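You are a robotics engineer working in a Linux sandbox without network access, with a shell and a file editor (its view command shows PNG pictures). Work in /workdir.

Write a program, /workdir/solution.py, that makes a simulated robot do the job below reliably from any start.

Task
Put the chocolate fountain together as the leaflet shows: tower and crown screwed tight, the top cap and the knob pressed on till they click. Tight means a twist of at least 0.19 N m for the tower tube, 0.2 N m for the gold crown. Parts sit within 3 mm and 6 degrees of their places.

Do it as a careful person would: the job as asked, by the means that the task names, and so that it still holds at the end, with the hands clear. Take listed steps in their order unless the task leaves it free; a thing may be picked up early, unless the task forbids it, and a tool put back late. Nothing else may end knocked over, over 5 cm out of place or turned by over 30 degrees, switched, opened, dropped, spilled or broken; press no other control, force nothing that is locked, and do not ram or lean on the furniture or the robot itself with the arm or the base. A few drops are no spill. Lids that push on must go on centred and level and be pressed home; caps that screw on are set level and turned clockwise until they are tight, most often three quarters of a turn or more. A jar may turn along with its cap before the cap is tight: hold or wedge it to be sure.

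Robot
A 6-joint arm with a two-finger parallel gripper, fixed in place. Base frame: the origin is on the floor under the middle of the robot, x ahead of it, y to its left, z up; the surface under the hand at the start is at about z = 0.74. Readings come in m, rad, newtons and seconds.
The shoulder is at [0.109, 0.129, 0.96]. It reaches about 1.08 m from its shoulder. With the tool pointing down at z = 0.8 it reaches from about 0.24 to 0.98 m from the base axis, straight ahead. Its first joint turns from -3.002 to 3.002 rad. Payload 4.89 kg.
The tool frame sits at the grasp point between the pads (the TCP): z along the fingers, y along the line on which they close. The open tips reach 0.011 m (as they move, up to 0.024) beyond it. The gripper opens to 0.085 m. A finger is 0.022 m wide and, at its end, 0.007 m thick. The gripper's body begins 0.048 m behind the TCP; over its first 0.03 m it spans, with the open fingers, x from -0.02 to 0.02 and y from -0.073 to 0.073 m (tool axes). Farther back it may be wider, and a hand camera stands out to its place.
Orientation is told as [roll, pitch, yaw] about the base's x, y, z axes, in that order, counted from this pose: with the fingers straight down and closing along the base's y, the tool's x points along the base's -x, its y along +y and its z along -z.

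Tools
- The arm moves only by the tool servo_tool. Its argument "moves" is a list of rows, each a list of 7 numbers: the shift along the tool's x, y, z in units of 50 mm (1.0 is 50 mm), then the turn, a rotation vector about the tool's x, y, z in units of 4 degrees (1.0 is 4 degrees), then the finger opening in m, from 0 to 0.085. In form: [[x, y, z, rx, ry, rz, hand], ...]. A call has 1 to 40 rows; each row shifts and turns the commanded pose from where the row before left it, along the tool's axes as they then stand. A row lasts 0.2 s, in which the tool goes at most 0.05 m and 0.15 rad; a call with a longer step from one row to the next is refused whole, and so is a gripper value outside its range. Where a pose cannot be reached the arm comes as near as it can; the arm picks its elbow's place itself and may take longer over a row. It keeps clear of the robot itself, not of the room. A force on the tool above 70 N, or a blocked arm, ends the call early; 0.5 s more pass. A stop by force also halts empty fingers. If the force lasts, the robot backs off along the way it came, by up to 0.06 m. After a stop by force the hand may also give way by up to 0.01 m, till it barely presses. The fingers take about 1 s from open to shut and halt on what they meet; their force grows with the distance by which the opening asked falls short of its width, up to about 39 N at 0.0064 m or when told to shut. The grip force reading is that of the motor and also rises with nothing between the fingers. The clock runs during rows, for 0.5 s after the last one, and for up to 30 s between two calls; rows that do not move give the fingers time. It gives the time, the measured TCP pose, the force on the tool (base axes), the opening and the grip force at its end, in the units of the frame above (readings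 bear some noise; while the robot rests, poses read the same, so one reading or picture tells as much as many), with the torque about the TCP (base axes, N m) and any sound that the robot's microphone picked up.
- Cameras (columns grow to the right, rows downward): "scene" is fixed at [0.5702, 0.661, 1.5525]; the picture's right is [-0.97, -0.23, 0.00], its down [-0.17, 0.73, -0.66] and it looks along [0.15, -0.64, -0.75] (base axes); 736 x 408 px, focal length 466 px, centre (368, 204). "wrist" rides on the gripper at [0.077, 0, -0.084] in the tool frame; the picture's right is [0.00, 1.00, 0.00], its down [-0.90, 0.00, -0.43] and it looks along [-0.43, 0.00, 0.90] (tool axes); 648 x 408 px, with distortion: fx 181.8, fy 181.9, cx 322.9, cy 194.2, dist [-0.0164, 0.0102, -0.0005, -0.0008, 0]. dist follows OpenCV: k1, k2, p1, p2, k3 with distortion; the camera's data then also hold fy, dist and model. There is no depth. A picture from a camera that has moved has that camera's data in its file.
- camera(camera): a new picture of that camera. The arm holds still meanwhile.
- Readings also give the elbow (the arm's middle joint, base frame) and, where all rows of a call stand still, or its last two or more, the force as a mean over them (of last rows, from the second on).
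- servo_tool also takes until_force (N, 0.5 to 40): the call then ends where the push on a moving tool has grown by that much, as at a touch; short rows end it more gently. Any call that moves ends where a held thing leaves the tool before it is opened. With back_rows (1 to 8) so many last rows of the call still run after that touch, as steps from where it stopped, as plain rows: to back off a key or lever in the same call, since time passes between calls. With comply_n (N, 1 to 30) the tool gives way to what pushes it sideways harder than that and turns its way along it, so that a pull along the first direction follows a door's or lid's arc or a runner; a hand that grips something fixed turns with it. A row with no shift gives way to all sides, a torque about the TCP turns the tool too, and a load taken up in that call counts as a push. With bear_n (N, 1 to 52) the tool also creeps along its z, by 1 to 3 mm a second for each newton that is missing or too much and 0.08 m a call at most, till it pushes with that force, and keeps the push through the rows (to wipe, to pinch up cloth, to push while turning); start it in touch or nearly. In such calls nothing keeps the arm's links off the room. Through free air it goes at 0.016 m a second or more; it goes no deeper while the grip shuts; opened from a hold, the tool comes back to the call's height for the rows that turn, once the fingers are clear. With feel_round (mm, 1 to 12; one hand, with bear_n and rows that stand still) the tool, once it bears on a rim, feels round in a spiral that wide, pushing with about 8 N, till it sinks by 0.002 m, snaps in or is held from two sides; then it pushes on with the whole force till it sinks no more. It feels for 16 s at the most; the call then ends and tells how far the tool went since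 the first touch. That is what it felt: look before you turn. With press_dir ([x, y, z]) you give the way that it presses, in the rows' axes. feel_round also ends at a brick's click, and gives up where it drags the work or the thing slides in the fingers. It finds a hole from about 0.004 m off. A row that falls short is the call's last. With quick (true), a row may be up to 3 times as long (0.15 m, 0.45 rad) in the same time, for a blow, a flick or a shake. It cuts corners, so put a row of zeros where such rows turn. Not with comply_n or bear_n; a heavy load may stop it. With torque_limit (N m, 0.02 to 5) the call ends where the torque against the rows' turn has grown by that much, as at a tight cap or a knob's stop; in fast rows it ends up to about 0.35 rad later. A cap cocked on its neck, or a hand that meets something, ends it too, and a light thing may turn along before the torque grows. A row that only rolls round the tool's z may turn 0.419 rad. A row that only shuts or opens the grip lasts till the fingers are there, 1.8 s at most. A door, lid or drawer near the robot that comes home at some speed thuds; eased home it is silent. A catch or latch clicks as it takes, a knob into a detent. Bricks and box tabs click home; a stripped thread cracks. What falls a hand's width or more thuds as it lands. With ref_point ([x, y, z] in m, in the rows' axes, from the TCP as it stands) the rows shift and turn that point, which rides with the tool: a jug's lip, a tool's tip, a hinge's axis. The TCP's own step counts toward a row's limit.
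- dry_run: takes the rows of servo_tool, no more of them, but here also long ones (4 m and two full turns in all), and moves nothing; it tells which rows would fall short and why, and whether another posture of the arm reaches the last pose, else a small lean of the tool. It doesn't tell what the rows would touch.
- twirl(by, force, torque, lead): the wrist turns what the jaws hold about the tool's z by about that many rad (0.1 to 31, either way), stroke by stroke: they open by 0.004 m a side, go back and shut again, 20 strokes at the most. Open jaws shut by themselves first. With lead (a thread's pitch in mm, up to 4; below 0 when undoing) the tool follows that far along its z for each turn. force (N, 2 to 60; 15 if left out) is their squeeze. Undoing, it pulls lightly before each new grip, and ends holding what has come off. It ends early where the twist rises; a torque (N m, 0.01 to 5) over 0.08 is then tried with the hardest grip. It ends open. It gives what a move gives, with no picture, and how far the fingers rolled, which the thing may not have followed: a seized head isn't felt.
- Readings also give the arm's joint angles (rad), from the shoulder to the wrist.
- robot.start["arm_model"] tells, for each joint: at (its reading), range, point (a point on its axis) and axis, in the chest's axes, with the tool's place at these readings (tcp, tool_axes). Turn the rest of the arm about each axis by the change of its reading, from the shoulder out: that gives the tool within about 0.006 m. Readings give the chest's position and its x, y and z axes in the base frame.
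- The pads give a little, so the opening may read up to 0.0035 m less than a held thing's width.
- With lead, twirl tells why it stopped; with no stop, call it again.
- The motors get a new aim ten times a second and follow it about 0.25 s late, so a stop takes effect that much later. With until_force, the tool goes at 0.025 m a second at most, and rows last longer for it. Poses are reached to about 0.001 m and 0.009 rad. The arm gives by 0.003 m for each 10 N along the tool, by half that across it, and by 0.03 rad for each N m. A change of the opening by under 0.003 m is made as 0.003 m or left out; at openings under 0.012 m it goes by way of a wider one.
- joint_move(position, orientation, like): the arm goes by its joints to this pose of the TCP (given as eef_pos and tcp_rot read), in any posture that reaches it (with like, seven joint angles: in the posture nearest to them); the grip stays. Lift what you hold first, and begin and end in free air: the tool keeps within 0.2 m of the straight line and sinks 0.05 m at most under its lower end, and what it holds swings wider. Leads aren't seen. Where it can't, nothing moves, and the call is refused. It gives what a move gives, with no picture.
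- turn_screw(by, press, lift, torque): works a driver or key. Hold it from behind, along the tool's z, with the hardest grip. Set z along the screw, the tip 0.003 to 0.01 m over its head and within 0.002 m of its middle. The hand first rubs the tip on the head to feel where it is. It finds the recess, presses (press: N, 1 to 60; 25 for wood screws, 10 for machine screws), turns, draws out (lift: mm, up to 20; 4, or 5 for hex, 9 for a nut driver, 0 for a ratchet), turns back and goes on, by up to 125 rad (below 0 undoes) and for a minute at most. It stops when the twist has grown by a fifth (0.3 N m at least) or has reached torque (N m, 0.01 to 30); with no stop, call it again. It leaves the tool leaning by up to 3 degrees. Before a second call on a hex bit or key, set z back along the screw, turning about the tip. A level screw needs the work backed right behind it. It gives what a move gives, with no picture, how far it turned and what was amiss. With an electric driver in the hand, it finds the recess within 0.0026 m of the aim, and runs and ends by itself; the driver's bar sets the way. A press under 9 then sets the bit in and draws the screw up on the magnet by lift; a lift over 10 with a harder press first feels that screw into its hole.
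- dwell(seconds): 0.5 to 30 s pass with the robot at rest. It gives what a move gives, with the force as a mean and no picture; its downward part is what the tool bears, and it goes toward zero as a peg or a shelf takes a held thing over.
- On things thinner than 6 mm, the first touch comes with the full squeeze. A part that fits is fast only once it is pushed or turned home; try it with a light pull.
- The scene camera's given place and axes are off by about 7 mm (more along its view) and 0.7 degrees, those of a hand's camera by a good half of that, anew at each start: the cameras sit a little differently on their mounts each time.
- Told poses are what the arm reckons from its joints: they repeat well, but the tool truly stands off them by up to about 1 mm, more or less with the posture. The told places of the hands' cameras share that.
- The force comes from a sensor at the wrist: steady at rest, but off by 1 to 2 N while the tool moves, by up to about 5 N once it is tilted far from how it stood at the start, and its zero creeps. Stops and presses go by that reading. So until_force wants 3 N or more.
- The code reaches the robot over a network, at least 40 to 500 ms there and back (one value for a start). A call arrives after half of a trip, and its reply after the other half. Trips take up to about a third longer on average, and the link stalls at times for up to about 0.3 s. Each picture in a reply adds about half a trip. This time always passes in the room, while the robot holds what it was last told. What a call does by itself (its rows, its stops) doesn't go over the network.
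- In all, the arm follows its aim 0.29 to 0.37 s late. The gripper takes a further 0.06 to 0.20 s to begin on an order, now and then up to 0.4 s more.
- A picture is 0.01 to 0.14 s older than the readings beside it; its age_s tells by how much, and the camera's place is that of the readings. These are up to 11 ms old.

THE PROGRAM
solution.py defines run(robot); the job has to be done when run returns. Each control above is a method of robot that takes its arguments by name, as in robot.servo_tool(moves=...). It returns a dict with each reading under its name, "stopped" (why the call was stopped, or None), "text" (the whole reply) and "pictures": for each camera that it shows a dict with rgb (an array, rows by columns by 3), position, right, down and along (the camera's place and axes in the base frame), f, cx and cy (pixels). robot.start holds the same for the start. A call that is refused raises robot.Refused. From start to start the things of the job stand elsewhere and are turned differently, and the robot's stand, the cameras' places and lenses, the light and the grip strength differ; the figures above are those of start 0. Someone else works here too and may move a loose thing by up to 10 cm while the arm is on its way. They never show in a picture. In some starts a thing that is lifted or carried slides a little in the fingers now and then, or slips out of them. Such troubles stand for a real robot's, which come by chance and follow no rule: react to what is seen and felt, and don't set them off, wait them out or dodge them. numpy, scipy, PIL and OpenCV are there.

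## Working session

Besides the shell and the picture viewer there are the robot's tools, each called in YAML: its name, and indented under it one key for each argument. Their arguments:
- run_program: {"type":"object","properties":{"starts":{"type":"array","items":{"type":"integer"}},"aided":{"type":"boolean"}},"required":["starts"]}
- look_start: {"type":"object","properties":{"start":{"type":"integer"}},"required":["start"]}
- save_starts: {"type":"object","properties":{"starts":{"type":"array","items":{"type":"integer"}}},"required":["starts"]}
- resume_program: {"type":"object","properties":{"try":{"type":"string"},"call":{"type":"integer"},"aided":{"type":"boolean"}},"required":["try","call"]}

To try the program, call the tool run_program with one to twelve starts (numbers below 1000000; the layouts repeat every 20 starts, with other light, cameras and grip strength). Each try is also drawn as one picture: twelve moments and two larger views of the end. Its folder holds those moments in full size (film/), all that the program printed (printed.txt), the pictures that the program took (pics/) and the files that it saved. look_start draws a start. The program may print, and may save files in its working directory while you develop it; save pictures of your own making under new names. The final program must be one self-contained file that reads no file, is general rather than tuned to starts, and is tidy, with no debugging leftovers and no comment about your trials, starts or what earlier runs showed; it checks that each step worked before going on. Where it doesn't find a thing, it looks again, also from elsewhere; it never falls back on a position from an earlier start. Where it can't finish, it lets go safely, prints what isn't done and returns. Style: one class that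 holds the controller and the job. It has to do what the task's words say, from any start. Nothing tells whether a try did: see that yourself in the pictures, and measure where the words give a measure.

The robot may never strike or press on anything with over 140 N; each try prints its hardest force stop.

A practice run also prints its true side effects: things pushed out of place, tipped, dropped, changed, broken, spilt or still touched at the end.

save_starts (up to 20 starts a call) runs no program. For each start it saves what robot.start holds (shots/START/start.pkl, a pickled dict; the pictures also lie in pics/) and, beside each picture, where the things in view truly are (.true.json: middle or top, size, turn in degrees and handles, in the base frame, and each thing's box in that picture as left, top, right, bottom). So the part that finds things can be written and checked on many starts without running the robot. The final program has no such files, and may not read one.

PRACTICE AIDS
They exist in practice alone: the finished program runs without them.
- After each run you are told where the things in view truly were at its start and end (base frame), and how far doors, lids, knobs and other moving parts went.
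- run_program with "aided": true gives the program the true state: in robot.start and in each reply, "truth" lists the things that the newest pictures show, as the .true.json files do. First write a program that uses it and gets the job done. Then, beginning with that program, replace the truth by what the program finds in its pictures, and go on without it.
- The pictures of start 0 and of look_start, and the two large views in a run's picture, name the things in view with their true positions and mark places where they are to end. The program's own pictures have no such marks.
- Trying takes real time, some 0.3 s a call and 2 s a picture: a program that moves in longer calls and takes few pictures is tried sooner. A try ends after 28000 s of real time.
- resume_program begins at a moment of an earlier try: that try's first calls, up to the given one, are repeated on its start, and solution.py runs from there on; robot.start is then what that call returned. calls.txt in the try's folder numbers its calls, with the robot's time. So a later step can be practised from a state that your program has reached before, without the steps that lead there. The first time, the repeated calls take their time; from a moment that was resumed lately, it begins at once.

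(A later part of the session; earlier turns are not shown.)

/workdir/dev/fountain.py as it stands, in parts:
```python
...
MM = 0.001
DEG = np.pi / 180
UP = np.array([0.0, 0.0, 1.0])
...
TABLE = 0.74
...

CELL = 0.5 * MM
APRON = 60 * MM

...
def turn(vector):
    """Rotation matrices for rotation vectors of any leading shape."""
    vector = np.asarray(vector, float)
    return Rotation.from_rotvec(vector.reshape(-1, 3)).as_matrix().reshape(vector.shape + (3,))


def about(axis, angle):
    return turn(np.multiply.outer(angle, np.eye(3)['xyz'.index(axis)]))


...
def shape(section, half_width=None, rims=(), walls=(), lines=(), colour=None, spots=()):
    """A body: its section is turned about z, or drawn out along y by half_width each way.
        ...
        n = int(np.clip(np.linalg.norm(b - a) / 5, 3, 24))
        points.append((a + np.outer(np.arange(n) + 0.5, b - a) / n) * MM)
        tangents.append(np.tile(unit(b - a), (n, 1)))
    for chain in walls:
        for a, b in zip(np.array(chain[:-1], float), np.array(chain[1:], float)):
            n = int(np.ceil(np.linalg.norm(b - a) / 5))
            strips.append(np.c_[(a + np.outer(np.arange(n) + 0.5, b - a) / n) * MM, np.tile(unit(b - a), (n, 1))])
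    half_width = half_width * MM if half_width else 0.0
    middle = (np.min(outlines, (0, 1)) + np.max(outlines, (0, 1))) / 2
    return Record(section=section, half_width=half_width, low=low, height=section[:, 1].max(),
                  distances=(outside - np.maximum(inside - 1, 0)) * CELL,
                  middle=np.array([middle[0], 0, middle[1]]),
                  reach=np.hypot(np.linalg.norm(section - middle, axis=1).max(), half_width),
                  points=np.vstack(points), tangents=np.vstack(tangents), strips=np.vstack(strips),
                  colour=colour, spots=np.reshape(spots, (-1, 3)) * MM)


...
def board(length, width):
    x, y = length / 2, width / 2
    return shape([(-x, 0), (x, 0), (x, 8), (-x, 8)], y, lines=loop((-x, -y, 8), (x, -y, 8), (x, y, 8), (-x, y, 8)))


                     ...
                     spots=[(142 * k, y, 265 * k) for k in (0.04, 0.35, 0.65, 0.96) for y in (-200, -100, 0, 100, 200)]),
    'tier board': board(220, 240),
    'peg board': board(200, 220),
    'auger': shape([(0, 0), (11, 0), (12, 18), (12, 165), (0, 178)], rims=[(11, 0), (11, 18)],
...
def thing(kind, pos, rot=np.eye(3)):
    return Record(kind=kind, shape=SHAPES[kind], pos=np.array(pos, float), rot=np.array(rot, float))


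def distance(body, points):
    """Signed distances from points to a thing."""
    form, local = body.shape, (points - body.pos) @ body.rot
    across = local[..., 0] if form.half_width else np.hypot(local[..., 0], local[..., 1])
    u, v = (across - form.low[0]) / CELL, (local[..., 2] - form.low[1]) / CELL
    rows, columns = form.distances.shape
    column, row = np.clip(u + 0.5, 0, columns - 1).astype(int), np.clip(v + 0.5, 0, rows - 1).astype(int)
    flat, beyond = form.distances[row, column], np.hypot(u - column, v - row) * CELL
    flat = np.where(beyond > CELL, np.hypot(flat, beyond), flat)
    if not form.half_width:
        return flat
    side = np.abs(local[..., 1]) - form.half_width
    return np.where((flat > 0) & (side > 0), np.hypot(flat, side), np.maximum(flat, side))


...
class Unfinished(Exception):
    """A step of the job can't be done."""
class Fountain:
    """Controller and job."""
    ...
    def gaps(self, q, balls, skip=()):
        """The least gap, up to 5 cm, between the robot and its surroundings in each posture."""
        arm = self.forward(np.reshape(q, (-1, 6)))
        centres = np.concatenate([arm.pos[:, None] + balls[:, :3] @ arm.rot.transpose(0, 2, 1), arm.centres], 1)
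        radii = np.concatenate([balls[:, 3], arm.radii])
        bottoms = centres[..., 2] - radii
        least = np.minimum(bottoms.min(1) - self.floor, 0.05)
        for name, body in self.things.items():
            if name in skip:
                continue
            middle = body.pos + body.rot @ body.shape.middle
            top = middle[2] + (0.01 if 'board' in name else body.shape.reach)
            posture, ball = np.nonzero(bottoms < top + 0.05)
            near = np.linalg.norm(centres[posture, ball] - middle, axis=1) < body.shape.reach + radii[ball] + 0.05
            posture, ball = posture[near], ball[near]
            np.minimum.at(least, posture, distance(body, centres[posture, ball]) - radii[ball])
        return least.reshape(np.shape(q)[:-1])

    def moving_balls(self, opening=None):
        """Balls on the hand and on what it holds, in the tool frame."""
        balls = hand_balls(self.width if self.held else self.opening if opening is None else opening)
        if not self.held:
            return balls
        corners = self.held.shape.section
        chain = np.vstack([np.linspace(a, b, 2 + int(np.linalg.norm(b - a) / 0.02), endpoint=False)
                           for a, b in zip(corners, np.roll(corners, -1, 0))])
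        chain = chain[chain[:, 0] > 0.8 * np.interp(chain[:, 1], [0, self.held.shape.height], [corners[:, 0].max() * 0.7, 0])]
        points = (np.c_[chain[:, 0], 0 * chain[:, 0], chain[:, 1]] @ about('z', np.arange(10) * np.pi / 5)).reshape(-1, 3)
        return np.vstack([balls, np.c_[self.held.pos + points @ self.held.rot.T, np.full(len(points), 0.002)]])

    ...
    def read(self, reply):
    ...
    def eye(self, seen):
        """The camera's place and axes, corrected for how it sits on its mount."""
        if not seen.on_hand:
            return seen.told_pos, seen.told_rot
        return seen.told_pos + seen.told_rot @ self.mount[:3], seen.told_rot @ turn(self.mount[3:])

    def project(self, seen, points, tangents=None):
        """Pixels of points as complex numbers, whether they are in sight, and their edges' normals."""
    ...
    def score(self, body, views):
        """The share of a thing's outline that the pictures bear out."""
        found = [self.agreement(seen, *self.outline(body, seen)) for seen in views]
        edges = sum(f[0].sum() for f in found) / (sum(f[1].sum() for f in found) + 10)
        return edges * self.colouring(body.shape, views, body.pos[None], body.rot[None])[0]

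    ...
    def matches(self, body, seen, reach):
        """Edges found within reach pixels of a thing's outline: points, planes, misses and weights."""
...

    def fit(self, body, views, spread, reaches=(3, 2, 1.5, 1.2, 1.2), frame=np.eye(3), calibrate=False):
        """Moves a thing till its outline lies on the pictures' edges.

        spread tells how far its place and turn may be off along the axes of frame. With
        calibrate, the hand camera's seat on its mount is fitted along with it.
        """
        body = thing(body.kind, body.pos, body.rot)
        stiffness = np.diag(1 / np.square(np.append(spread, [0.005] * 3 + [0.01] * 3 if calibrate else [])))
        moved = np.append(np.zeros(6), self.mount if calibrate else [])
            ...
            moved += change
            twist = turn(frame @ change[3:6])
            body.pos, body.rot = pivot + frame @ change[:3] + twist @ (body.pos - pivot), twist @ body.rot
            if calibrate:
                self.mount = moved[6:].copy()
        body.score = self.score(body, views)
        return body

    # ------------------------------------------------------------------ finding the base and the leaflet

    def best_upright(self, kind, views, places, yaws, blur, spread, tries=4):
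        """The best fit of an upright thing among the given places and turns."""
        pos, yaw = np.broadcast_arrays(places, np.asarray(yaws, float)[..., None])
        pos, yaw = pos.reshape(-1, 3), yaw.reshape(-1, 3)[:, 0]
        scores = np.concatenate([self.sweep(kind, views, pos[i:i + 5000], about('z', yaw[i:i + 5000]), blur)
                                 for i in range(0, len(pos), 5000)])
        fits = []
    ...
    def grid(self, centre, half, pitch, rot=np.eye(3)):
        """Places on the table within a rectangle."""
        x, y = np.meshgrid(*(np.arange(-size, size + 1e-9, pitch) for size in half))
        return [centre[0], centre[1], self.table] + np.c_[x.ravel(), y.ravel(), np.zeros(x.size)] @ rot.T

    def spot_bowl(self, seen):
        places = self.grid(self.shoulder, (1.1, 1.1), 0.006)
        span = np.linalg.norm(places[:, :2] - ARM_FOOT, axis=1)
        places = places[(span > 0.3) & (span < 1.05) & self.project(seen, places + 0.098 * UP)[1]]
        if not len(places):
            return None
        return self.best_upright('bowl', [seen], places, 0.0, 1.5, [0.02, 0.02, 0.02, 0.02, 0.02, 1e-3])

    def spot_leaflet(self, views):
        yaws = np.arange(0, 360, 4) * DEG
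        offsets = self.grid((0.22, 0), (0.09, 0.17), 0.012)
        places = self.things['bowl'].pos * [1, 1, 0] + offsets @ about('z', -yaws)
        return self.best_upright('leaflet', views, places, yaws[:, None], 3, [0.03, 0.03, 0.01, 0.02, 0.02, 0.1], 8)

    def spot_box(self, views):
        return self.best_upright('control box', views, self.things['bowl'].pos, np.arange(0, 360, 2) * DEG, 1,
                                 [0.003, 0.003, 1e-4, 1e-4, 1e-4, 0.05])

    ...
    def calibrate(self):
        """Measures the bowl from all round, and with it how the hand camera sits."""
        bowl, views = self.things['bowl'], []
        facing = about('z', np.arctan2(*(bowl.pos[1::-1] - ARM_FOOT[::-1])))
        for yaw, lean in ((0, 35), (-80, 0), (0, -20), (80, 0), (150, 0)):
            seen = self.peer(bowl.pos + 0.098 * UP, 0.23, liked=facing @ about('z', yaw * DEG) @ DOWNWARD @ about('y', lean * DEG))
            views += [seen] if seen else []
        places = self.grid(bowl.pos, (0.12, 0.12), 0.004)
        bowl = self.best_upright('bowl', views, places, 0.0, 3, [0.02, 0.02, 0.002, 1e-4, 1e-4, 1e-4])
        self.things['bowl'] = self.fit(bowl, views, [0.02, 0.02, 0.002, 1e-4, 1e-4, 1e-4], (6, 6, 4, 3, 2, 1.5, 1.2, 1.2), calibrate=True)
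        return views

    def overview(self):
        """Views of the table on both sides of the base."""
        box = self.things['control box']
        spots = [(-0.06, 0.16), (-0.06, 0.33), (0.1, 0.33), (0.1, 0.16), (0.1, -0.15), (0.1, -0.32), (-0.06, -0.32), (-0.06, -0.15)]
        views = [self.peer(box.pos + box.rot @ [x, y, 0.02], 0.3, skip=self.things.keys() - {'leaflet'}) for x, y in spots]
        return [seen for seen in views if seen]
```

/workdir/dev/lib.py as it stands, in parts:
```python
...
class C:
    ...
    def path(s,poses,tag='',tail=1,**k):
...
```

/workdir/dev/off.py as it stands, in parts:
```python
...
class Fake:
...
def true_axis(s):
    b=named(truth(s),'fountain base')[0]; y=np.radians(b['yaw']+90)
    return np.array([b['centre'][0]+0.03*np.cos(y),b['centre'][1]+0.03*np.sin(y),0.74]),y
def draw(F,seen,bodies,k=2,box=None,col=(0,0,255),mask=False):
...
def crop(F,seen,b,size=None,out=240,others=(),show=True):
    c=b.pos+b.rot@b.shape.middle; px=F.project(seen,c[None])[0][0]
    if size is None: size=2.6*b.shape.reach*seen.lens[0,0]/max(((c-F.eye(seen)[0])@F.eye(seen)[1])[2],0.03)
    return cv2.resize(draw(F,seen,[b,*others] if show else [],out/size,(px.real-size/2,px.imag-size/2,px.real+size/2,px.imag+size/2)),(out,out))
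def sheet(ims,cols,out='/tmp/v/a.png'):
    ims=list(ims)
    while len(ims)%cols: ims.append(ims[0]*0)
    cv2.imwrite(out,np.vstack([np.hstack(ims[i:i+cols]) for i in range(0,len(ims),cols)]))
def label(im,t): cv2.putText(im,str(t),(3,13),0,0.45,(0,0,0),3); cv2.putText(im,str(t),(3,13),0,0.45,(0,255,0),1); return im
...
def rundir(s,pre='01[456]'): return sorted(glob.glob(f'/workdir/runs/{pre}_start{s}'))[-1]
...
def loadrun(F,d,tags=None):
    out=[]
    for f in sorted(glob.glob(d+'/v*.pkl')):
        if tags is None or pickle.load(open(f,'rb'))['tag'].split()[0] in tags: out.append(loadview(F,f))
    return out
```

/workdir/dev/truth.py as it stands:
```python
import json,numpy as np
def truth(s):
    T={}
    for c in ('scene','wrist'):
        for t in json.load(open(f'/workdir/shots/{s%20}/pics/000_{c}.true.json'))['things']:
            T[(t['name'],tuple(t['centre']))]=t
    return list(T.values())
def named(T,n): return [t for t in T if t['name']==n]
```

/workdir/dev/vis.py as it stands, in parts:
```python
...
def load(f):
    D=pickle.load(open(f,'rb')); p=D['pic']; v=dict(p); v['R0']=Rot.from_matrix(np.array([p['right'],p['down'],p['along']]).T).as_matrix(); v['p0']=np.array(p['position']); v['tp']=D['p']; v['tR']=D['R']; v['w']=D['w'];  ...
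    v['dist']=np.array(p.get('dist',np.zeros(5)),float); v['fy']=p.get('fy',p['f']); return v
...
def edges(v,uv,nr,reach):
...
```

View /tmp/v/a.png

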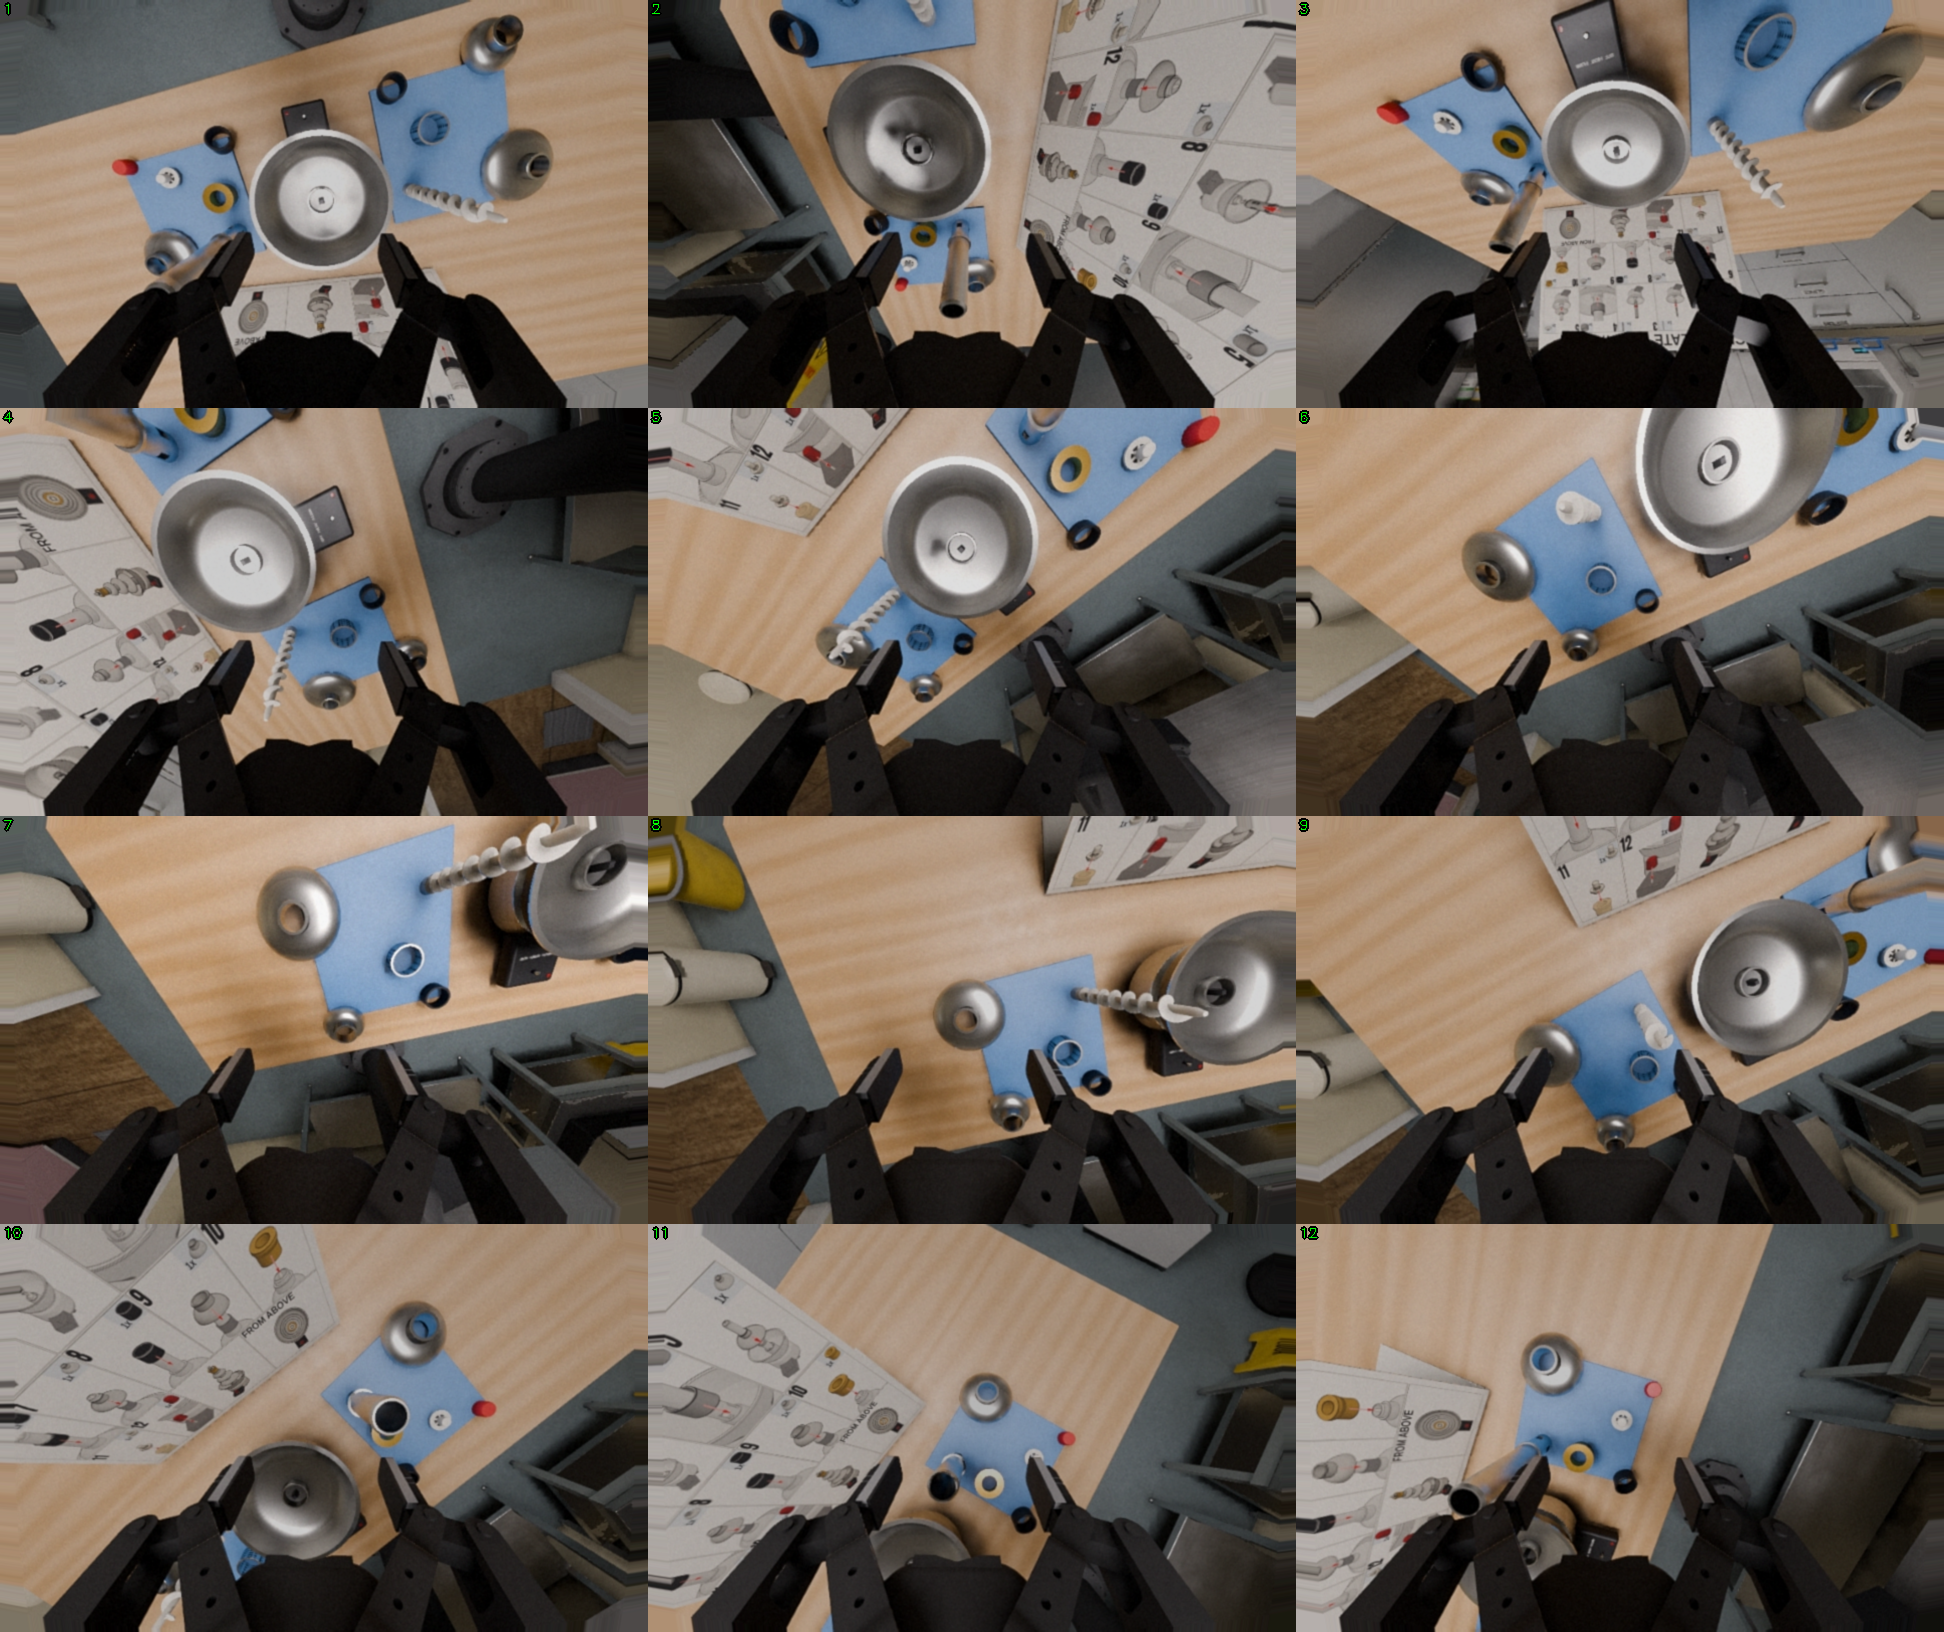

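```bash
cd /workdir; python - <<'E'
s=open('dev/fountain.py').read()
i=s.index("        places = self.grid(bowl.pos, (0.12, 0.12), 0.004)"); j=s.index("    def overview")
s=s[:i]+'''        self.solve_mount(views)
        return views

    def solve_mount(self, views):
        places = self.grid(self.things['bowl'].pos, (0.12, 0.12), 0.004)
        equations, values = [np.diag([0, 0, 0.5, 0.2, 0.2, 0.2, 0.1, 0.1, 0.1])], [np.eye(9)[2] * 0.5 * (TABLE + 0.098)]
        for seen in views:
            bowl = self.best_upright('bowl', [seen], places, 0.0, 1.5, [0.02, 0.02, 0.01, 0.01, 0.01, 1e-4])
            if bowl.score > 0.55:
                centre = bowl.pos + 0.098 * bowl.rot[:, 2]
                equations.append(np.c_[np.eye(3), -seen.told_rot, np.cross(centre - seen.told_pos, seen.told_rot.T).T])
                values.append(centre)
        if len(values) < 4:
            raise Unfinished('the bowl was not seen well enough')
        solution = np.linalg.lstsq(np.vstack(equations), np.concatenate(values), rcond=None)[0]
        self.mount = solution[3:]
        self.things['bowl'] = self.fit(thing('bowl', solution[:3] - 0.098 * UP), views,
                                       [0.01, 0.01, 0.002, 1e-4, 1e-4, 1e-4], (2, 1.5, 1.2, 1.2), calibrate=True)

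    def without(self, views, bodies):
        """Copies of views in which the given things are blanked out."""
        copies = []
        for seen in views:
            free, (eye, facing) = seen.free.copy(), self.eye(seen)
            for body in bodies:
                points = body.pos + body.shape.skin @ body.rot.T
                pixels = self.project(seen, points[(points - eye) @ facing[:, 2] > 0.02])[0]
                if len(pixels) > 2:
                    hull = cv2.convexHull(np.c_[pixels.real, pixels.imag].round().astype(np.int32))
                    cv2.fillConvexPoly(free, hull, 0)
            copies.append(Record(**{**vars(seen), 'free': free}))
        return copies

'''+s[j:]
s=s.replace("""    middle = (np.min(outlines""","""    chain = np.vstack([np.linspace(a, b, 1 + int(np.linalg.norm(b - a) / 0.02), endpoint=False)
                       for a, b in zip(section, np.roll(section, -1, 0))])
    skin = np.insert(chain, 1, 0, axis=1)
    if half_width:
        skin = skin + np.linspace(-half_width, half_width, 8)[:, None, None] * [0, 1, 0]
    else:
        skin = skin[skin[:, 0] >= section[:, 0].max() / 3] @ about('z', np.arange(12) * np.pi / 6)
    middle = (np.min(outlines""")
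s=s.replace("colour=colour, spots=","skin=skin.reshape(-1, 3), colour=colour, spots=")
i=s.index("        corners = self.held.shape.section"); j=s.index("        return np.vstack([balls, np.c_[self.held.pos")
s=s[:i]+"        points = self.held.shape.skin\n"+s[j:]
s=s.replace("self.best_upright('control box', views,","self.best_upright('control box', self.without(views, [self.things['bowl']]),")
s=s.replace("""    def spot_leaflet(""","""    def spot_board(self, kind, side, views):
        box = self.things['control box']
        places = self.grid(box.pos + box.rot @ [0, 0.25 * side, 0], (0.1, 0.1), 0.008)
        yaws = np.arctan2(box.rot[1, 0], box.rot[0, 0]) + np.arange(-42, 43, 3) * DEG
        return self.best_upright(kind, views, places[:, None], yaws, 3, [0.02, 0.02, 1e-4, 1e-4, 1e-4, 0.1], 2)

    def spot_leaflet(""")
s=s.replace("(x, y, 8), (-x, y, 8)))","(x, y, 8), (-x, y, 8)),\n                 colour='blue', spots=list(product((8 - x, 0, x - 8), (8 - y, 0, y - 8), (8,))))")
open('dev/fountain.py','w').write(s)
E
cat >> dev/off.py <<'E'
def yawof(b): return np.degrees(np.arctan2(b.rot[1,0],b.rot[0,0]))
def wrap(a): return (a+180)%360-180
def setup(s,tags=('scene','cal','over')):
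    F=Fountain(Fake(s)); st=pickle.load(open(f'/tmp/st{s}.pkl','rb')); F.mount=st['mount']
    F.things={k:thing(*b) for k,b in st['things'].items()}
    return F,loadrun(F,rundir(s),tags)
E
cat > /tmp/t4.py <<'E'
import sys; sys.path.insert(0,'/workdir/dev')
from off import *
ims=[]
for s in range(20):
    F=Fountain(Fake(s)); V=loadrun(F,rundir(s),('scene','cal','over')); t=time.time(); A,y=true_axis(s)
    F.things['bowl']=F.spot_bowl(V[0]); L0=F.spot_leaflet(V[:1]); F.solve_mount(V[1:6]); b=F.things['bowl']; m0=F.mount.copy()
    b=F.things['bowl']=F.fit(b,V[1:],[0.01, 0.01, 0.002, 1e-4, 1e-4, 1e-4], (1.5,1.2, 1.2), calibrate=True)
    F.things['control box']=c=F.spot_box(V[1:])
    L=F.things['leaflet']=F.best_upright('leaflet',V[1:],F.grid(L0.pos,(0.04,0.04),0.008)[:,None],np.radians(yawof(L0)+np.arange(-6,7,2)),2,[0.03, 0.03, 0.002, 0.005, 0.005, 0.1],2)
    W=F.without(V[1:],[b,L]); t1=time.time()
    B1=F.things['tier board']=F.spot_board('tier board',1,W); B2=F.things['peg board']=F.spot_board('peg board',-1,W)
    T=truth(s); au=named(T,'auger')[0]; tu=named(T,'tower tube')[0]
    print(s,np.round((b.pos-A)*1e3,1),round(b.score,2),np.round(F.mount*1e3,1),np.round((F.mount-m0)*1e3,1),'box',round(wrap(yawof(c)-np.degrees(y)),1),round(c.score,2),'leaf',np.round(about('z',y).T@(L.pos-A)*1e3),round(L.score,2),
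      'brd',round(B1.score,2),round(B2.score,2),round(wrap(yawof(B1)-au['yaw']-90),1),np.round(B1.rot.T@(np.array(au['centre'])-B1.pos)*1e3)[:2],np.round(B2.rot.T@(np.array(tu['centre'])-B2.pos)*1e3)[:2] if tu['tilt']<5 else '',round(t1-t,1),round(time.time()-t1,1))
    pickle.dump(dict(mount=F.mount,things={k:(b.kind,b.pos,b.rot) for k,b in F.things.items()}),open(f'/tmp/st{s}.pkl','wb'))
    ims.append(label(cv2.resize(draw(F,W[0],F.things.values(),1),(486,306),interpolation=cv2.INTER_AREA),s))
sheet(ims,4)
E
python /tmp/t4.py
```

```text
0 [-0.5 -0.   0.7] 0.72 [-2.3  1.9 -6.3  5.6  0.2  6.2] [-0.6  0.5 -0.2  1.5  2.2 -0.3] box -0.5 0.52 leaf [187.  19.   4.] 0.7 brd 0.27 0.22 -0.4 [ 69. -85.]  1.1 1.8
1 [-0.9  0.1 -0.3] 0.8 [ 0.5  4.5  2.7  6.7 -0.1  4.8] [ 1.  -0.6 -0.3 -2.9 -3.1 -1.6] box 0.2 0.54 leaf [187.   6.   3.] 0.66 brd 0.24 0.27 -0.5 [ 69. -84.] [69. 51.] 1.1 1.6
2 [-2.4  2.9  0.7] 0.52 [ 10.2  -0.2   6.6  17.8 -17.2  -8.9] [-0.3  0.9 -0.1  3.6  0.8  4.9] box 1.5 0.11 leaf [218.  16.   1.] 0.5 brd 0.19 0.23 -0.2 [ 70. -82.]  1.1 1.6
3 [-4.5  0.8 -0.5] 0.51 [-2.7 -1.1  6.9  7.1 -6.3 -2.3] [-0.3  1.4  0.9  4.1  0.5  4.2] box 0.2 0.35 leaf [167. -34.  -1.] 0.49 brd 0.18 0.26 -0.3 [ 65. -64.] [65. 53.] 1.1 1.6
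4 [-0.3  0.4  0. ] 0.79 [-3.1  1.  -4.9  1.1  3.5  5.2] [-0.  -0.6 -0.4 -3.  -0.2 -0.1] box -0.7 0.43 leaf [189. -17.   4.] 0.62 brd 0.2 0.19 0.6 [ 69. -85.]  1.1 1.6
5 [-0.7 -0.2  0.7] 0.8 [ 5.2  1.5  2.7  1.8 -2.3  0.7] [ 0.3 -0.3 -0.2 -1.3 -0.7 -0.8] box -0.2 0.56 leaf [169. -31.   3.] 0.66 brd 0.27 0.22 0.0 [ 50. -85.] [70. 52.] 1.0 1.5
6 [-0.1 -0.5  0.1] 0.78 [-0.8 -5.2 -3.5 -5.   1.6  1.3] [ 0.2 -0.9 -0.3 -3.7 -0.5 -1.5] box -1.2 0.53 leaf [183.   6.   3.] 0.75 brd 0.21 0.17 0.0 [ 69. -64.]  1.1 1.7
7 [0.4 0.2 0.2] 0.77 [-3.7  4.  -0.9  8.2 -4.2 -2. ] [ 0.2 -0.1 -0.1 -0.2  0.1 -1.5] box -0.5 0.51 leaf [182. -44.   3.] 0.68 brd 0.32 0.26 0.1 [ 50. -85.]  1.2 1.7
8 [-0.3  0.8  0.1] 0.8 [ 4.4  3.6 -4.8 -2.  -4.  -1.3] [ 0.4 -0.  -0.2 -0.3 -1.4  0.1] box -0.3 0.63 leaf [185. -28.   3.] 0.62 brd 0.32 0.31 0.0 [ 50. -85.]  1.1 1.5
9 [-0.6  0.6 -0.1] 0.79 [ 1.5  3.4  1.6  2.7 -3.6 -6.8] [ 2.3  0.7  0.1  2.7 -9.1  3. ] box -0.2 0.58 leaf [158. -48.   2.] 0.63 brd 0.3 0.33 -0.0 [ 52. -85.]  1.1 1.5
10 [-0.7 -0.4  0.5] 0.76 [-1.   0.3  2.5  5.1  0.3 -5.4] [ 0.9 -0.1 -0.1 -1.  -3.  -0.8] box -0.5 0.57 leaf [ 226. -101.    3.] 0.65 brd 0.21 0.24 -2.0 [163. -61.] [70. 73.] 1.0 1.4
11 [ 0.1  0.8 -0.1] 0.84 [-2.2 -2.6  5.1 -6.9  3.3  2.5] [-0.2 -0.6 -0.3 -2.6  1.1 -1.2] box -0.4 0.51 leaf [219. -16.   4.] 0.55 brd 0.24 0.27 -0.3 [ 51. -84.]  1.0 1.4
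12 [ 0.  -0.8  0.1] 0.82 [ 2.2  0.7 -2.4  1.9 -5.2  6. ] [-0.2 -0.9 -0.1 -3.2  1.2 -0.9] box 0.1 0.62 leaf [213.  46.   3.] 0.73 brd 0.27 0.3 -0.4 [ 49. -85.] [69. 73.] 1.0 1.5
13 [-2.  -0.8  0.6] 0.81 [ 5.4 -4.3 -4.1  1.6 -2.7 -8. ] [ 0.6 -0.6 -0.5 -3.1 -1.9 -1.6] box -0.8 0.55 leaf [173. -27.   4.] 0.66 brd 0.3 0.23 -0.1 [ 51. -84.] [50. 74.] 1.0 1.5
14 [-0.1  0.8 -0.2] 0.81 [-0.1 -2.  -2.1 -3.4 -3.5  3.4] [-0.3  0.7 -0.4  1.5  0.7  1.7] box 0.1 0.53 leaf [152. -21.   3.] 0.65 brd 0.23 0.16 0.5 [ 69. -85.]  1.0 1.5
15 [ 0.1 -0.6 -0.8] 0.76 [ 0.1 -1.6 -0.7  1.3 -5.2  1.3] [ 0.1 -0.5 -0.4 -2.6  0.1 -1.8] box -0.1 0.51 leaf [ 149. -137.    1.] 0.56 brd 0.32 0.25 -0.4 [ 51. -63.]  1.0 1.5
16 [-0.1  0.8  0.1] 0.79 [-1.2  0.3 -2.2 -0.4  1.1  3.7] [-0.3  0.  -0.   0.3  1.6 -1.1] box -0.6 0.54 leaf [201.   4.   3.] 0.73 brd 0.31 0.28 -0.1 [ 51. -65.]  1.0 1.5
17 [ 0.7  0.3 -0.9] 0.77 [ 0.   4.7  1.1 -0.6  4.8  9. ] [-1.   0.4 -0.   1.3  4.5 -0.7] box 0.2 0.54 leaf [201.  35.   3.] 0.68 brd 0.31 0.15 -0.3 [ 50. -64.]  1.0 1.4
18 [-0.1 -0.1  0.2] 0.78 [-1.5 -2.1 -2.8 -6.6 -2.1 -0.4] [ 1.4 -0.5 -0.2 -1.7 -6.   3.2] box -0.7 0.59 leaf [195.   4.   3.] 0.71 brd 0.24 0.29 0.1 [ 50. -65.]  1.0 1.4
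19 [0.2 0.5 0.3] 0.77 [ 0.4 -0.6 -1.1 -1.5  8.   1.6] [-0.3  0.7  0.   2.8  2.  -1.5] box -1.0 0.51 leaf [175. -57.   4.] 0.65 brd 0.25 0.28 -0.0 [ 49. -86.]  1.0 1.4
```

```bash
cd /workdir; sed -i "s/board(220, 240)/board(240, 220)/; s/board(200, 220)/board(220, 200)/" dev/fountain.py; cat > /tmp/t5.py <<'E'
import sys; sys.path.insert(0,'/workdir/dev')
from off import *
ims=[]
for s in (2,3,9):
    F=Fountain(Fake(s)); V=loadrun(F,rundir(s),('scene','cal')); A,y=true_axis(s)
    F.things['bowl']=F.spot_bowl(V[0]); places=F.grid(F.things['bowl'].pos,(0.12,0.12),0.004)
    for v in V[1:]:
        b=F.best_upright('bowl', [v], places, 0.0, 1.5, [0.02, 0.02, 0.01, 0.01, 0.01, 1e-4])
        print(s,np.round((b.pos+0.098*b.rot[:,2]-A-0.098*UP)*1e3,1),round(b.score,2),v.D['pic']['age_s'])
        ims.append(crop(F,v,b,200,380))
sheet(ims,5)
E
python /tmp/t5.py; head -12 runs/015_start2/calls.txt | cut -c1-200
```

```text
2 [-0.3 -3.7  9.1] 0.87 0.046
2 [-8.8  5.2  3.5] 0.57 0.044
2 [-5.2 -1.8  7.8] 0.79 0.043
2 [2.7 3.1 7.8] 0.52 0.042
2 [0.2 5.7 0.7] 0.58 0.043
3 [-3.   1.5  0.4] 0.62 0.076
3 [-1.6 -0.7  2.9] 0.58 0.088
3 [-5.9  5.8  5.8] 0.82 0.074
3 [-2.9  3.7  1.9] 0.46 0.096
3 [-4.1 -0.4 -0.4] 0.54 0.094
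9 [-2.7  1.8  2.2] 0.82 0.027
9 [1.3 2.8 0.4] 0.83 0.038
9 [-2.1  3.1 -1.4] 0.82 0.045
9 [-3.4 -0.8 -0.1] 0.74 0.047
9 [-0.1 -2.4  0.5] 0.8 0.049
1 3.5 s servo_tool
2 3.9 s camera
3 8.0 s servo_tool
4 8.4 s camera
5 12.2 s servo_tool
6 12.6 s camera
7 16.5 s servo_tool
8 16.9 s camera
9 20.3 s servo_tool
10 20.7 s camera
11 23.5 s servo_tool
12 23.9 s camera
```

View /tmp/v/a.png

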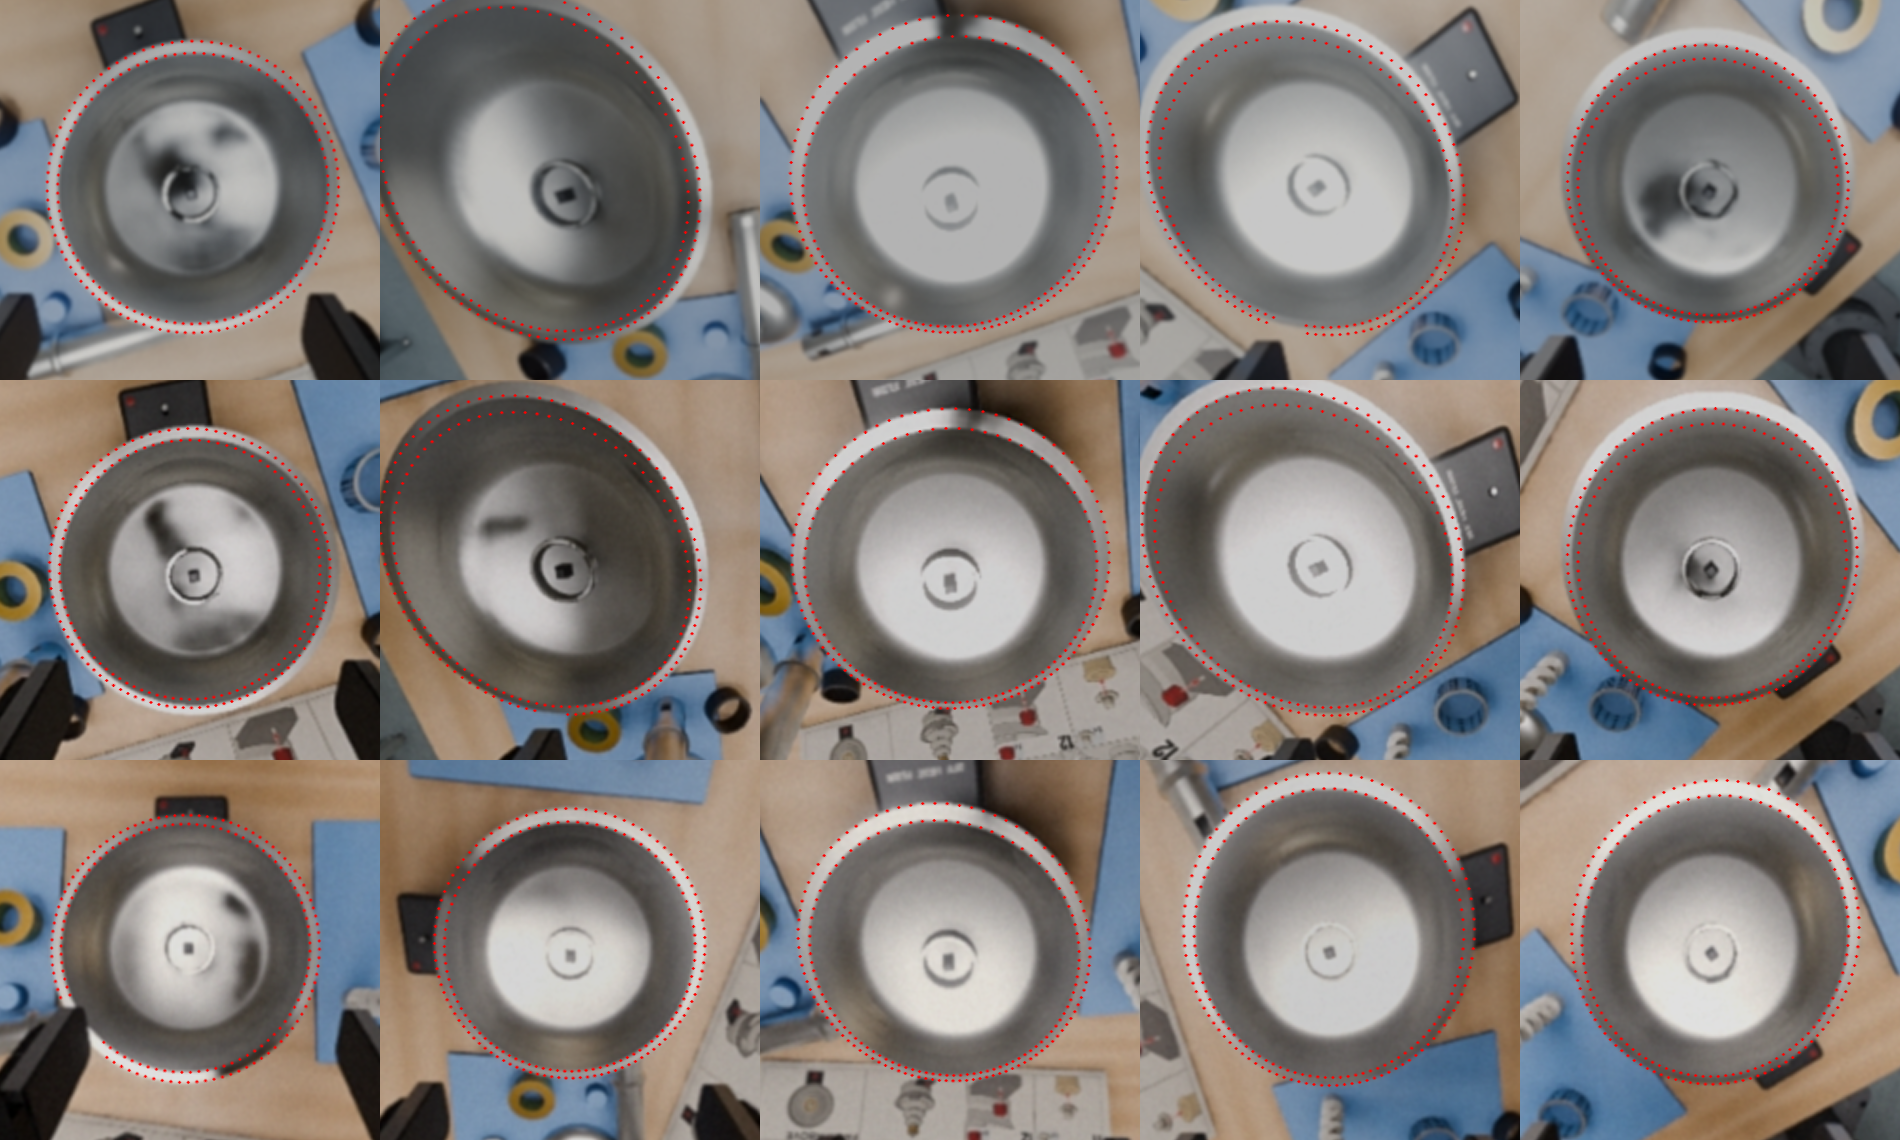

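```bash
cd /workdir; python - <<'E'
s=open('dev/fountain.py').read()
i=s.index("    def fit(self, body"); j=s.index("    # ------------------------------------------------------------------ finding the base")
s=s[:i]+'''    def adjust(self, bodies, views, spread, reaches, frame=np.eye(3), calibrate=False):
        """Moves things till their outlines lie on the pictures' edges.

        spread tells how far their places and turns may be off along the axes of frame. With
        calibrate, the hand camera's seat on its mount is fitted along with them.
        """
        stiffness = np.diag(1 / np.square(np.append(np.tile(spread, len(bodies)), [0.005] * 3 + [0.01] * 3 if calibrate else [])))
        moved = np.append(np.zeros(6 * len(bodies)), self.mount if calibrate else [])
        for reach in reaches:
            pivots, found = [middle(body) for body in bodies], []
            for (k, body), seen in product(enumerate(bodies), views):
                points, planes, misses, weights = self.matches(body, seen, reach)
                slopes = np.zeros((len(points), len(moved)))
                slopes[:, 6 * k:6 * k + 6] = np.c_[planes @ frame, np.cross(points - pivots[k], planes) @ frame]
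                if calibrate:
                    eye, facing = self.eye(seen)
                    slopes[:, -6:] = -np.c_[planes @ facing, np.cross(points - eye, planes) @ facing]
                found.append((slopes, misses, weights))
            slopes, misses, weights = map(np.concatenate, zip(*found))
            change = np.zeros(len(moved))
            for scale in (reach, reach / 2, reach / 3, reach / 3):
                weighted = slopes.T * (weights / (1 + ((misses - slopes @ change) / scale) ** 2) / EDGE_NOISE ** 2)
                change = np.linalg.solve(weighted @ slopes + stiffness, weighted @ misses - stiffness @ moved)
            moved += change
            for body, pivot, step in zip(bodies, pivots, change.reshape(-1, 6)):
                twist = turn(frame @ step[3:])
                body.pos, body.rot = pivot + frame @ step[:3] + twist @ (body.pos - pivot), twist @ body.rot
            if calibrate:
                self.mount = moved[-6:].copy()

    def fit(self, guess, views, spread, reaches=(3, 2, 1.5, 1.2, 1.2), frame=np.eye(3)):
        """A fitted copy of a thing, with its score."""
        body = thing(guess.kind, guess.pos, guess.rot)
        self.adjust([body], views, spread, reaches, frame)
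        body.score = self.score(body, views)
        return body

'''+s[j:]
s=s.replace("CELL = 0.5 * MM\n","EDGE_NOISE = 1.0\nCELL = 0.5 * MM\n")
s=s.replace("def distance(body, points):","def middle(body):\n    return body.pos + body.rot @ body.shape.middle\n\n\ndef distance(body, points):")
s=s.replace("""            middle = body.pos + body.rot @ body.shape.middle
            top = middle[2] +""","""            top = middle(body)[2] +""").replace("centres[posture, ball] - middle,","centres[posture, ball] - middle(body),")
s=s.replace("    middle = (np.min(outlines","    centre = (np.min(outlines").replace("middle=np.array([middle[0], 0, middle[1]])","middle=np.array([centre[0], 0, centre[1]])").replace("section - middle, axis","section - centre, axis")
s=s.replace("""            bowl = self.best_upright('bowl', [seen], places, 0.0, 1.5, [0.02, 0.02, 0.01, 0.01, 0.01, 1e-4])
            if bowl.score > 0.55:""","""            spread = [0.02, 0.02, 0.02, 0.01, 0.01, 1e-4]
            bowl = self.best_upright('bowl', [seen], places, 0.0, 2, spread, 1)
            near = self.grid(bowl.pos, (0.012, 0.012), 0.0015) + np.arange(-0.018, 0.02, 0.003)[:, None, None] * UP
            bowl = self.best_upright('bowl', [seen], near, 0.0, 0, spread, 1)
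            if bowl.score > 0.6:""")
s=s.replace("""        self.things['bowl'] = self.fit(thing('bowl', solution[:3] - 0.098 * UP), views,
                                       [0.01, 0.01, 0.002, 1e-4, 1e-4, 1e-4], (2, 1.5, 1.2, 1.2), calibrate=True)
""","""        self.things['bowl'] = thing('bowl', solution[:3] - 0.098 * UP)
        self.adjust([self.things['bowl']], views, STANDING, (2, 1.5, 1.2, 1.2), calibrate=True)
""")
s=s.replace("EDGE_NOISE = 1.0\n","STANDING = [0.01, 0.01, 0.002, 1e-4, 1e-4, 0.05]\nEDGE_NOISE = 1.0\n")
open('dev/fountain.py','w').write(s)
s=open('/tmp/t4.py').read()
s=s.replace("    b=F.things['bowl']=F.fit(b,V[1:],[0.01, 0.01, 0.002, 1e-4, 1e-4, 1e-4], (1.5,1.2, 1.2), calibrate=True)\n","")
s=s.replace("    T=truth(s);","    F.adjust([b,B1,B2],V[1:],STANDING,(2,1.5,1.2,1.2,1.2),calibrate=True); b.score=F.score(b,V[1:])\n    T=truth(s);")
s=s.replace("'brd',","'brd',round(B1.pos[2]*1e3,1),round(B2.pos[2]*1e3,1),")
open('/tmp/t4.py','w').write(s)
E
python /tmp/t4.py
```

```text
0 [-0.5 -0.   1.1] 0.71 [-2.3  2.1 -6.7  5.8 -0.1  5.9] [-0.5  0.8 -0.6  1.9  2.  -0.6] box -0.5 0.51 leaf [187.  19.   4.] 0.7 brd 739.7 739.6 0.5 0.43 -0.4 [ 60. -75.]  1.0 2.2
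1 [-0.9  0.1 -0.4] 0.8 [0.3 4.6 2.9 7.4 0.6 4.3] [ 0.8 -0.5 -0.1 -2.1 -2.4 -2.1] box 0.3 0.54 leaf [187.   6.   2.] 0.65 brd 738.0 738.4 0.44 0.64 -0.4 [ 60. -75.] [60. 63.] 0.9 1.7
2 [ 0.1 -0.3  0.5] 0.77 [ 2.  -1.2  8.2  2.9  6.  -1.8] [-0.2 -0.6 -0.2 -2.2  1.1 -1.1] box -0.2 0.47 leaf [213.  17.   4.] 0.71 brd 739.3 739.5 0.37 0.47 0.0 [ 60. -75.]  0.9 1.7
3 [-0.5  0.8 -0.4] 0.78 [-3.   0.3  9.1  1.  -1.2  0.7] [-0.1 -0.5 -0.  -1.8  1.2 -2.7] box 0.6 0.49 leaf [161. -35.   2.] 0.59 brd 738.4 738.0 0.48 0.63 -0.4 [ 60. -75.] [60. 62.] 1.0 1.8
4 [-0.3  0.4 -0.1] 0.79 [-3.4  1.1 -4.7  1.4  4.6  5.2] [-0.4 -0.6 -0.3 -2.8  1.  -0.1] box -1.3 0.44 leaf [189. -17.   3.] 0.62 brd 738.5 739.3 0.36 0.39 -0.1 [ 60. -76.]  0.9 1.7
5 [-0.7 -0.2  0.9] 0.8 [ 5.1  1.3  2.5  0.7 -1.7  0.9] [ 0.1 -0.5 -0.4 -2.4 -0.1 -0.7] box -0.5 0.54 leaf [169. -31.   3.] 0.66 brd 739.2 739.5 0.44 0.51 0.1 [ 60. -75.] [61. 63.] 0.9 1.7
6 [-0.1 -0.5  0.3] 0.78 [-1.  -5.3 -3.6 -5.8  2.4  1.5] [ 0.  -1.  -0.4 -4.4  0.4 -1.4] box -1.3 0.49 leaf [184.   5.   2.] 0.74 brd 738.6 738.8 0.5 0.32 0.0 [ 60. -75.]  0.9 1.7
7 [0.4 0.2 0.3] 0.76 [-3.6  3.9 -1.1  7.4 -4.5 -2.5] [ 0.3 -0.2 -0.3 -1.  -0.2 -1.9] box -0.7 0.51 leaf [182. -44.   3.] 0.68 brd 739.1 738.7 0.45 0.6 0.1 [ 60. -75.]  0.9 1.6
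8 [-0.3  0.8  0. ] 0.8 [ 4.4  3.5 -4.8 -2.2 -4.2 -1.1] [ 0.4 -0.1 -0.2 -0.5 -1.6  0.2] box -0.4 0.61 leaf [185. -27.   2.] 0.62 brd 738.8 738.6 0.51 0.72 -0.0 [ 60. -76.]  0.9 1.7
9 [-0.6  0.6 -0.1] 0.79 [ 1.2  3.4  1.6  2.6 -2.8 -7. ] [ 2.1  0.8  0.   2.6 -8.2  2.8] box -0.2 0.62 leaf [158. -46.  -1.] 0.56 brd 738.4 739.0 0.54 0.5 0.1 [ 61. -75.]  0.9 1.7
10 [-0.7 -0.5  0.6] 0.76 [-1.1  0.3  2.4  4.9  0.9 -5.7] [ 0.8 -0.1 -0.2 -1.2 -2.4 -1. ] box -0.6 0.56 leaf [ 227. -101.    2.] 0.64 brd 738.9 739.0 0.46 0.47 -0.3 [ 60. -75.] [60. 63.] 0.9 1.7
11 [0.1 0.8 0. ] 0.84 [-2.2 -2.5  5.1 -6.8  3.1  2.6] [-0.2 -0.6 -0.4 -2.5  1.  -1.1] box -0.6 0.49 leaf [219. -16.   3.] 0.56 brd 738.7 738.5 0.49 0.63 -0.3 [ 60. -75.]  0.9 1.6
12 [-0.  -0.8  0.2] 0.82 [ 2.3  0.7 -2.6  1.6 -5.3  6.1] [-0.1 -0.9 -0.3 -3.5  1.  -0.8] box 0.2 0.58 leaf [213.  46.   3.] 0.73 brd 738.8 738.9 0.62 0.67 -0.4 [ 59. -75.] [59. 63.] 0.8 1.7
13 [-2.  -0.8  0.8] 0.81 [ 5.4 -4.  -4.2  2.5 -2.5 -8.2] [ 0.6 -0.3 -0.6 -2.2 -1.7 -1.8] box -2.2 0.53 leaf [173. -27.   3.] 0.66 brd 739.0 739.9 0.47 0.4 -0.0 [ 61. -74.] [60. 64.] 0.9 1.7
14 [-0.   0.8 -0.2] 0.81 [ 0.  -2.3 -2.  -4.3 -3.7  2.9] [-0.2  0.5 -0.4  0.6  0.5  1.2] box 0.8 0.56 leaf [152. -21.   2.] 0.65 brd 738.7 738.0 0.56 0.49 0.4 [ 60. -75.]  0.9 1.7
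15 [ 0.1 -0.6 -0.4] 0.76 [ 0.2 -1.2 -1.   2.3 -5.6  1.3] [ 0.3 -0.1 -0.6 -1.6 -0.3 -1.8] box -0.2 0.49 leaf [ 149. -137.    1.] 0.57 brd 737.6 738.0 0.61 0.52 -0.3 [ 59. -75.]  0.9 1.7
16 [-0.1  0.8  0.1] 0.79 [-1.1 -0.2 -2.4 -2.4  0.7  3.3] [-0.1 -0.4 -0.1 -1.7  1.2 -1.5] box 0.0 0.52 leaf [201.   3.   3.] 0.72 brd 739.0 738.2 0.69 0.52 0.0 [ 60. -76.]  0.9 1.8
17 [ 0.7  0.3 -0.7] 0.77 [ 0.1  4.9  0.8 -0.4  4.6  8.3] [-1.   0.6 -0.3  1.6  4.3 -1.3] box 0.2 0.52 leaf [201.  35.   3.] 0.64 brd 738.0 737.9 0.65 0.41 -0.3 [ 60. -76.]  1.0 1.8
18 [-0.1 -0.1  0.3] 0.78 [-1.6 -2.1 -2.9 -6.6 -1.8 -0.6] [ 1.4 -0.4 -0.2 -1.7 -5.8  3. ] box -0.8 0.62 leaf [195.   6.   2.] 0.65 brd 738.9 738.7 0.69 0.49 0.2 [ 60. -76.]  1.0 2.0
19 [0.2 0.5 0.2] 0.77 [ 0.4 -0.9 -1.  -2.6  8.1  1.5] [-0.4  0.3  0.1  1.6  2.1 -1.6] box -0.6 0.52 leaf [175. -58.   4.] 0.63 brd 739.1 738.7 0.41 0.49 0.1 [ 59. -76.]  1.1 2.0
```

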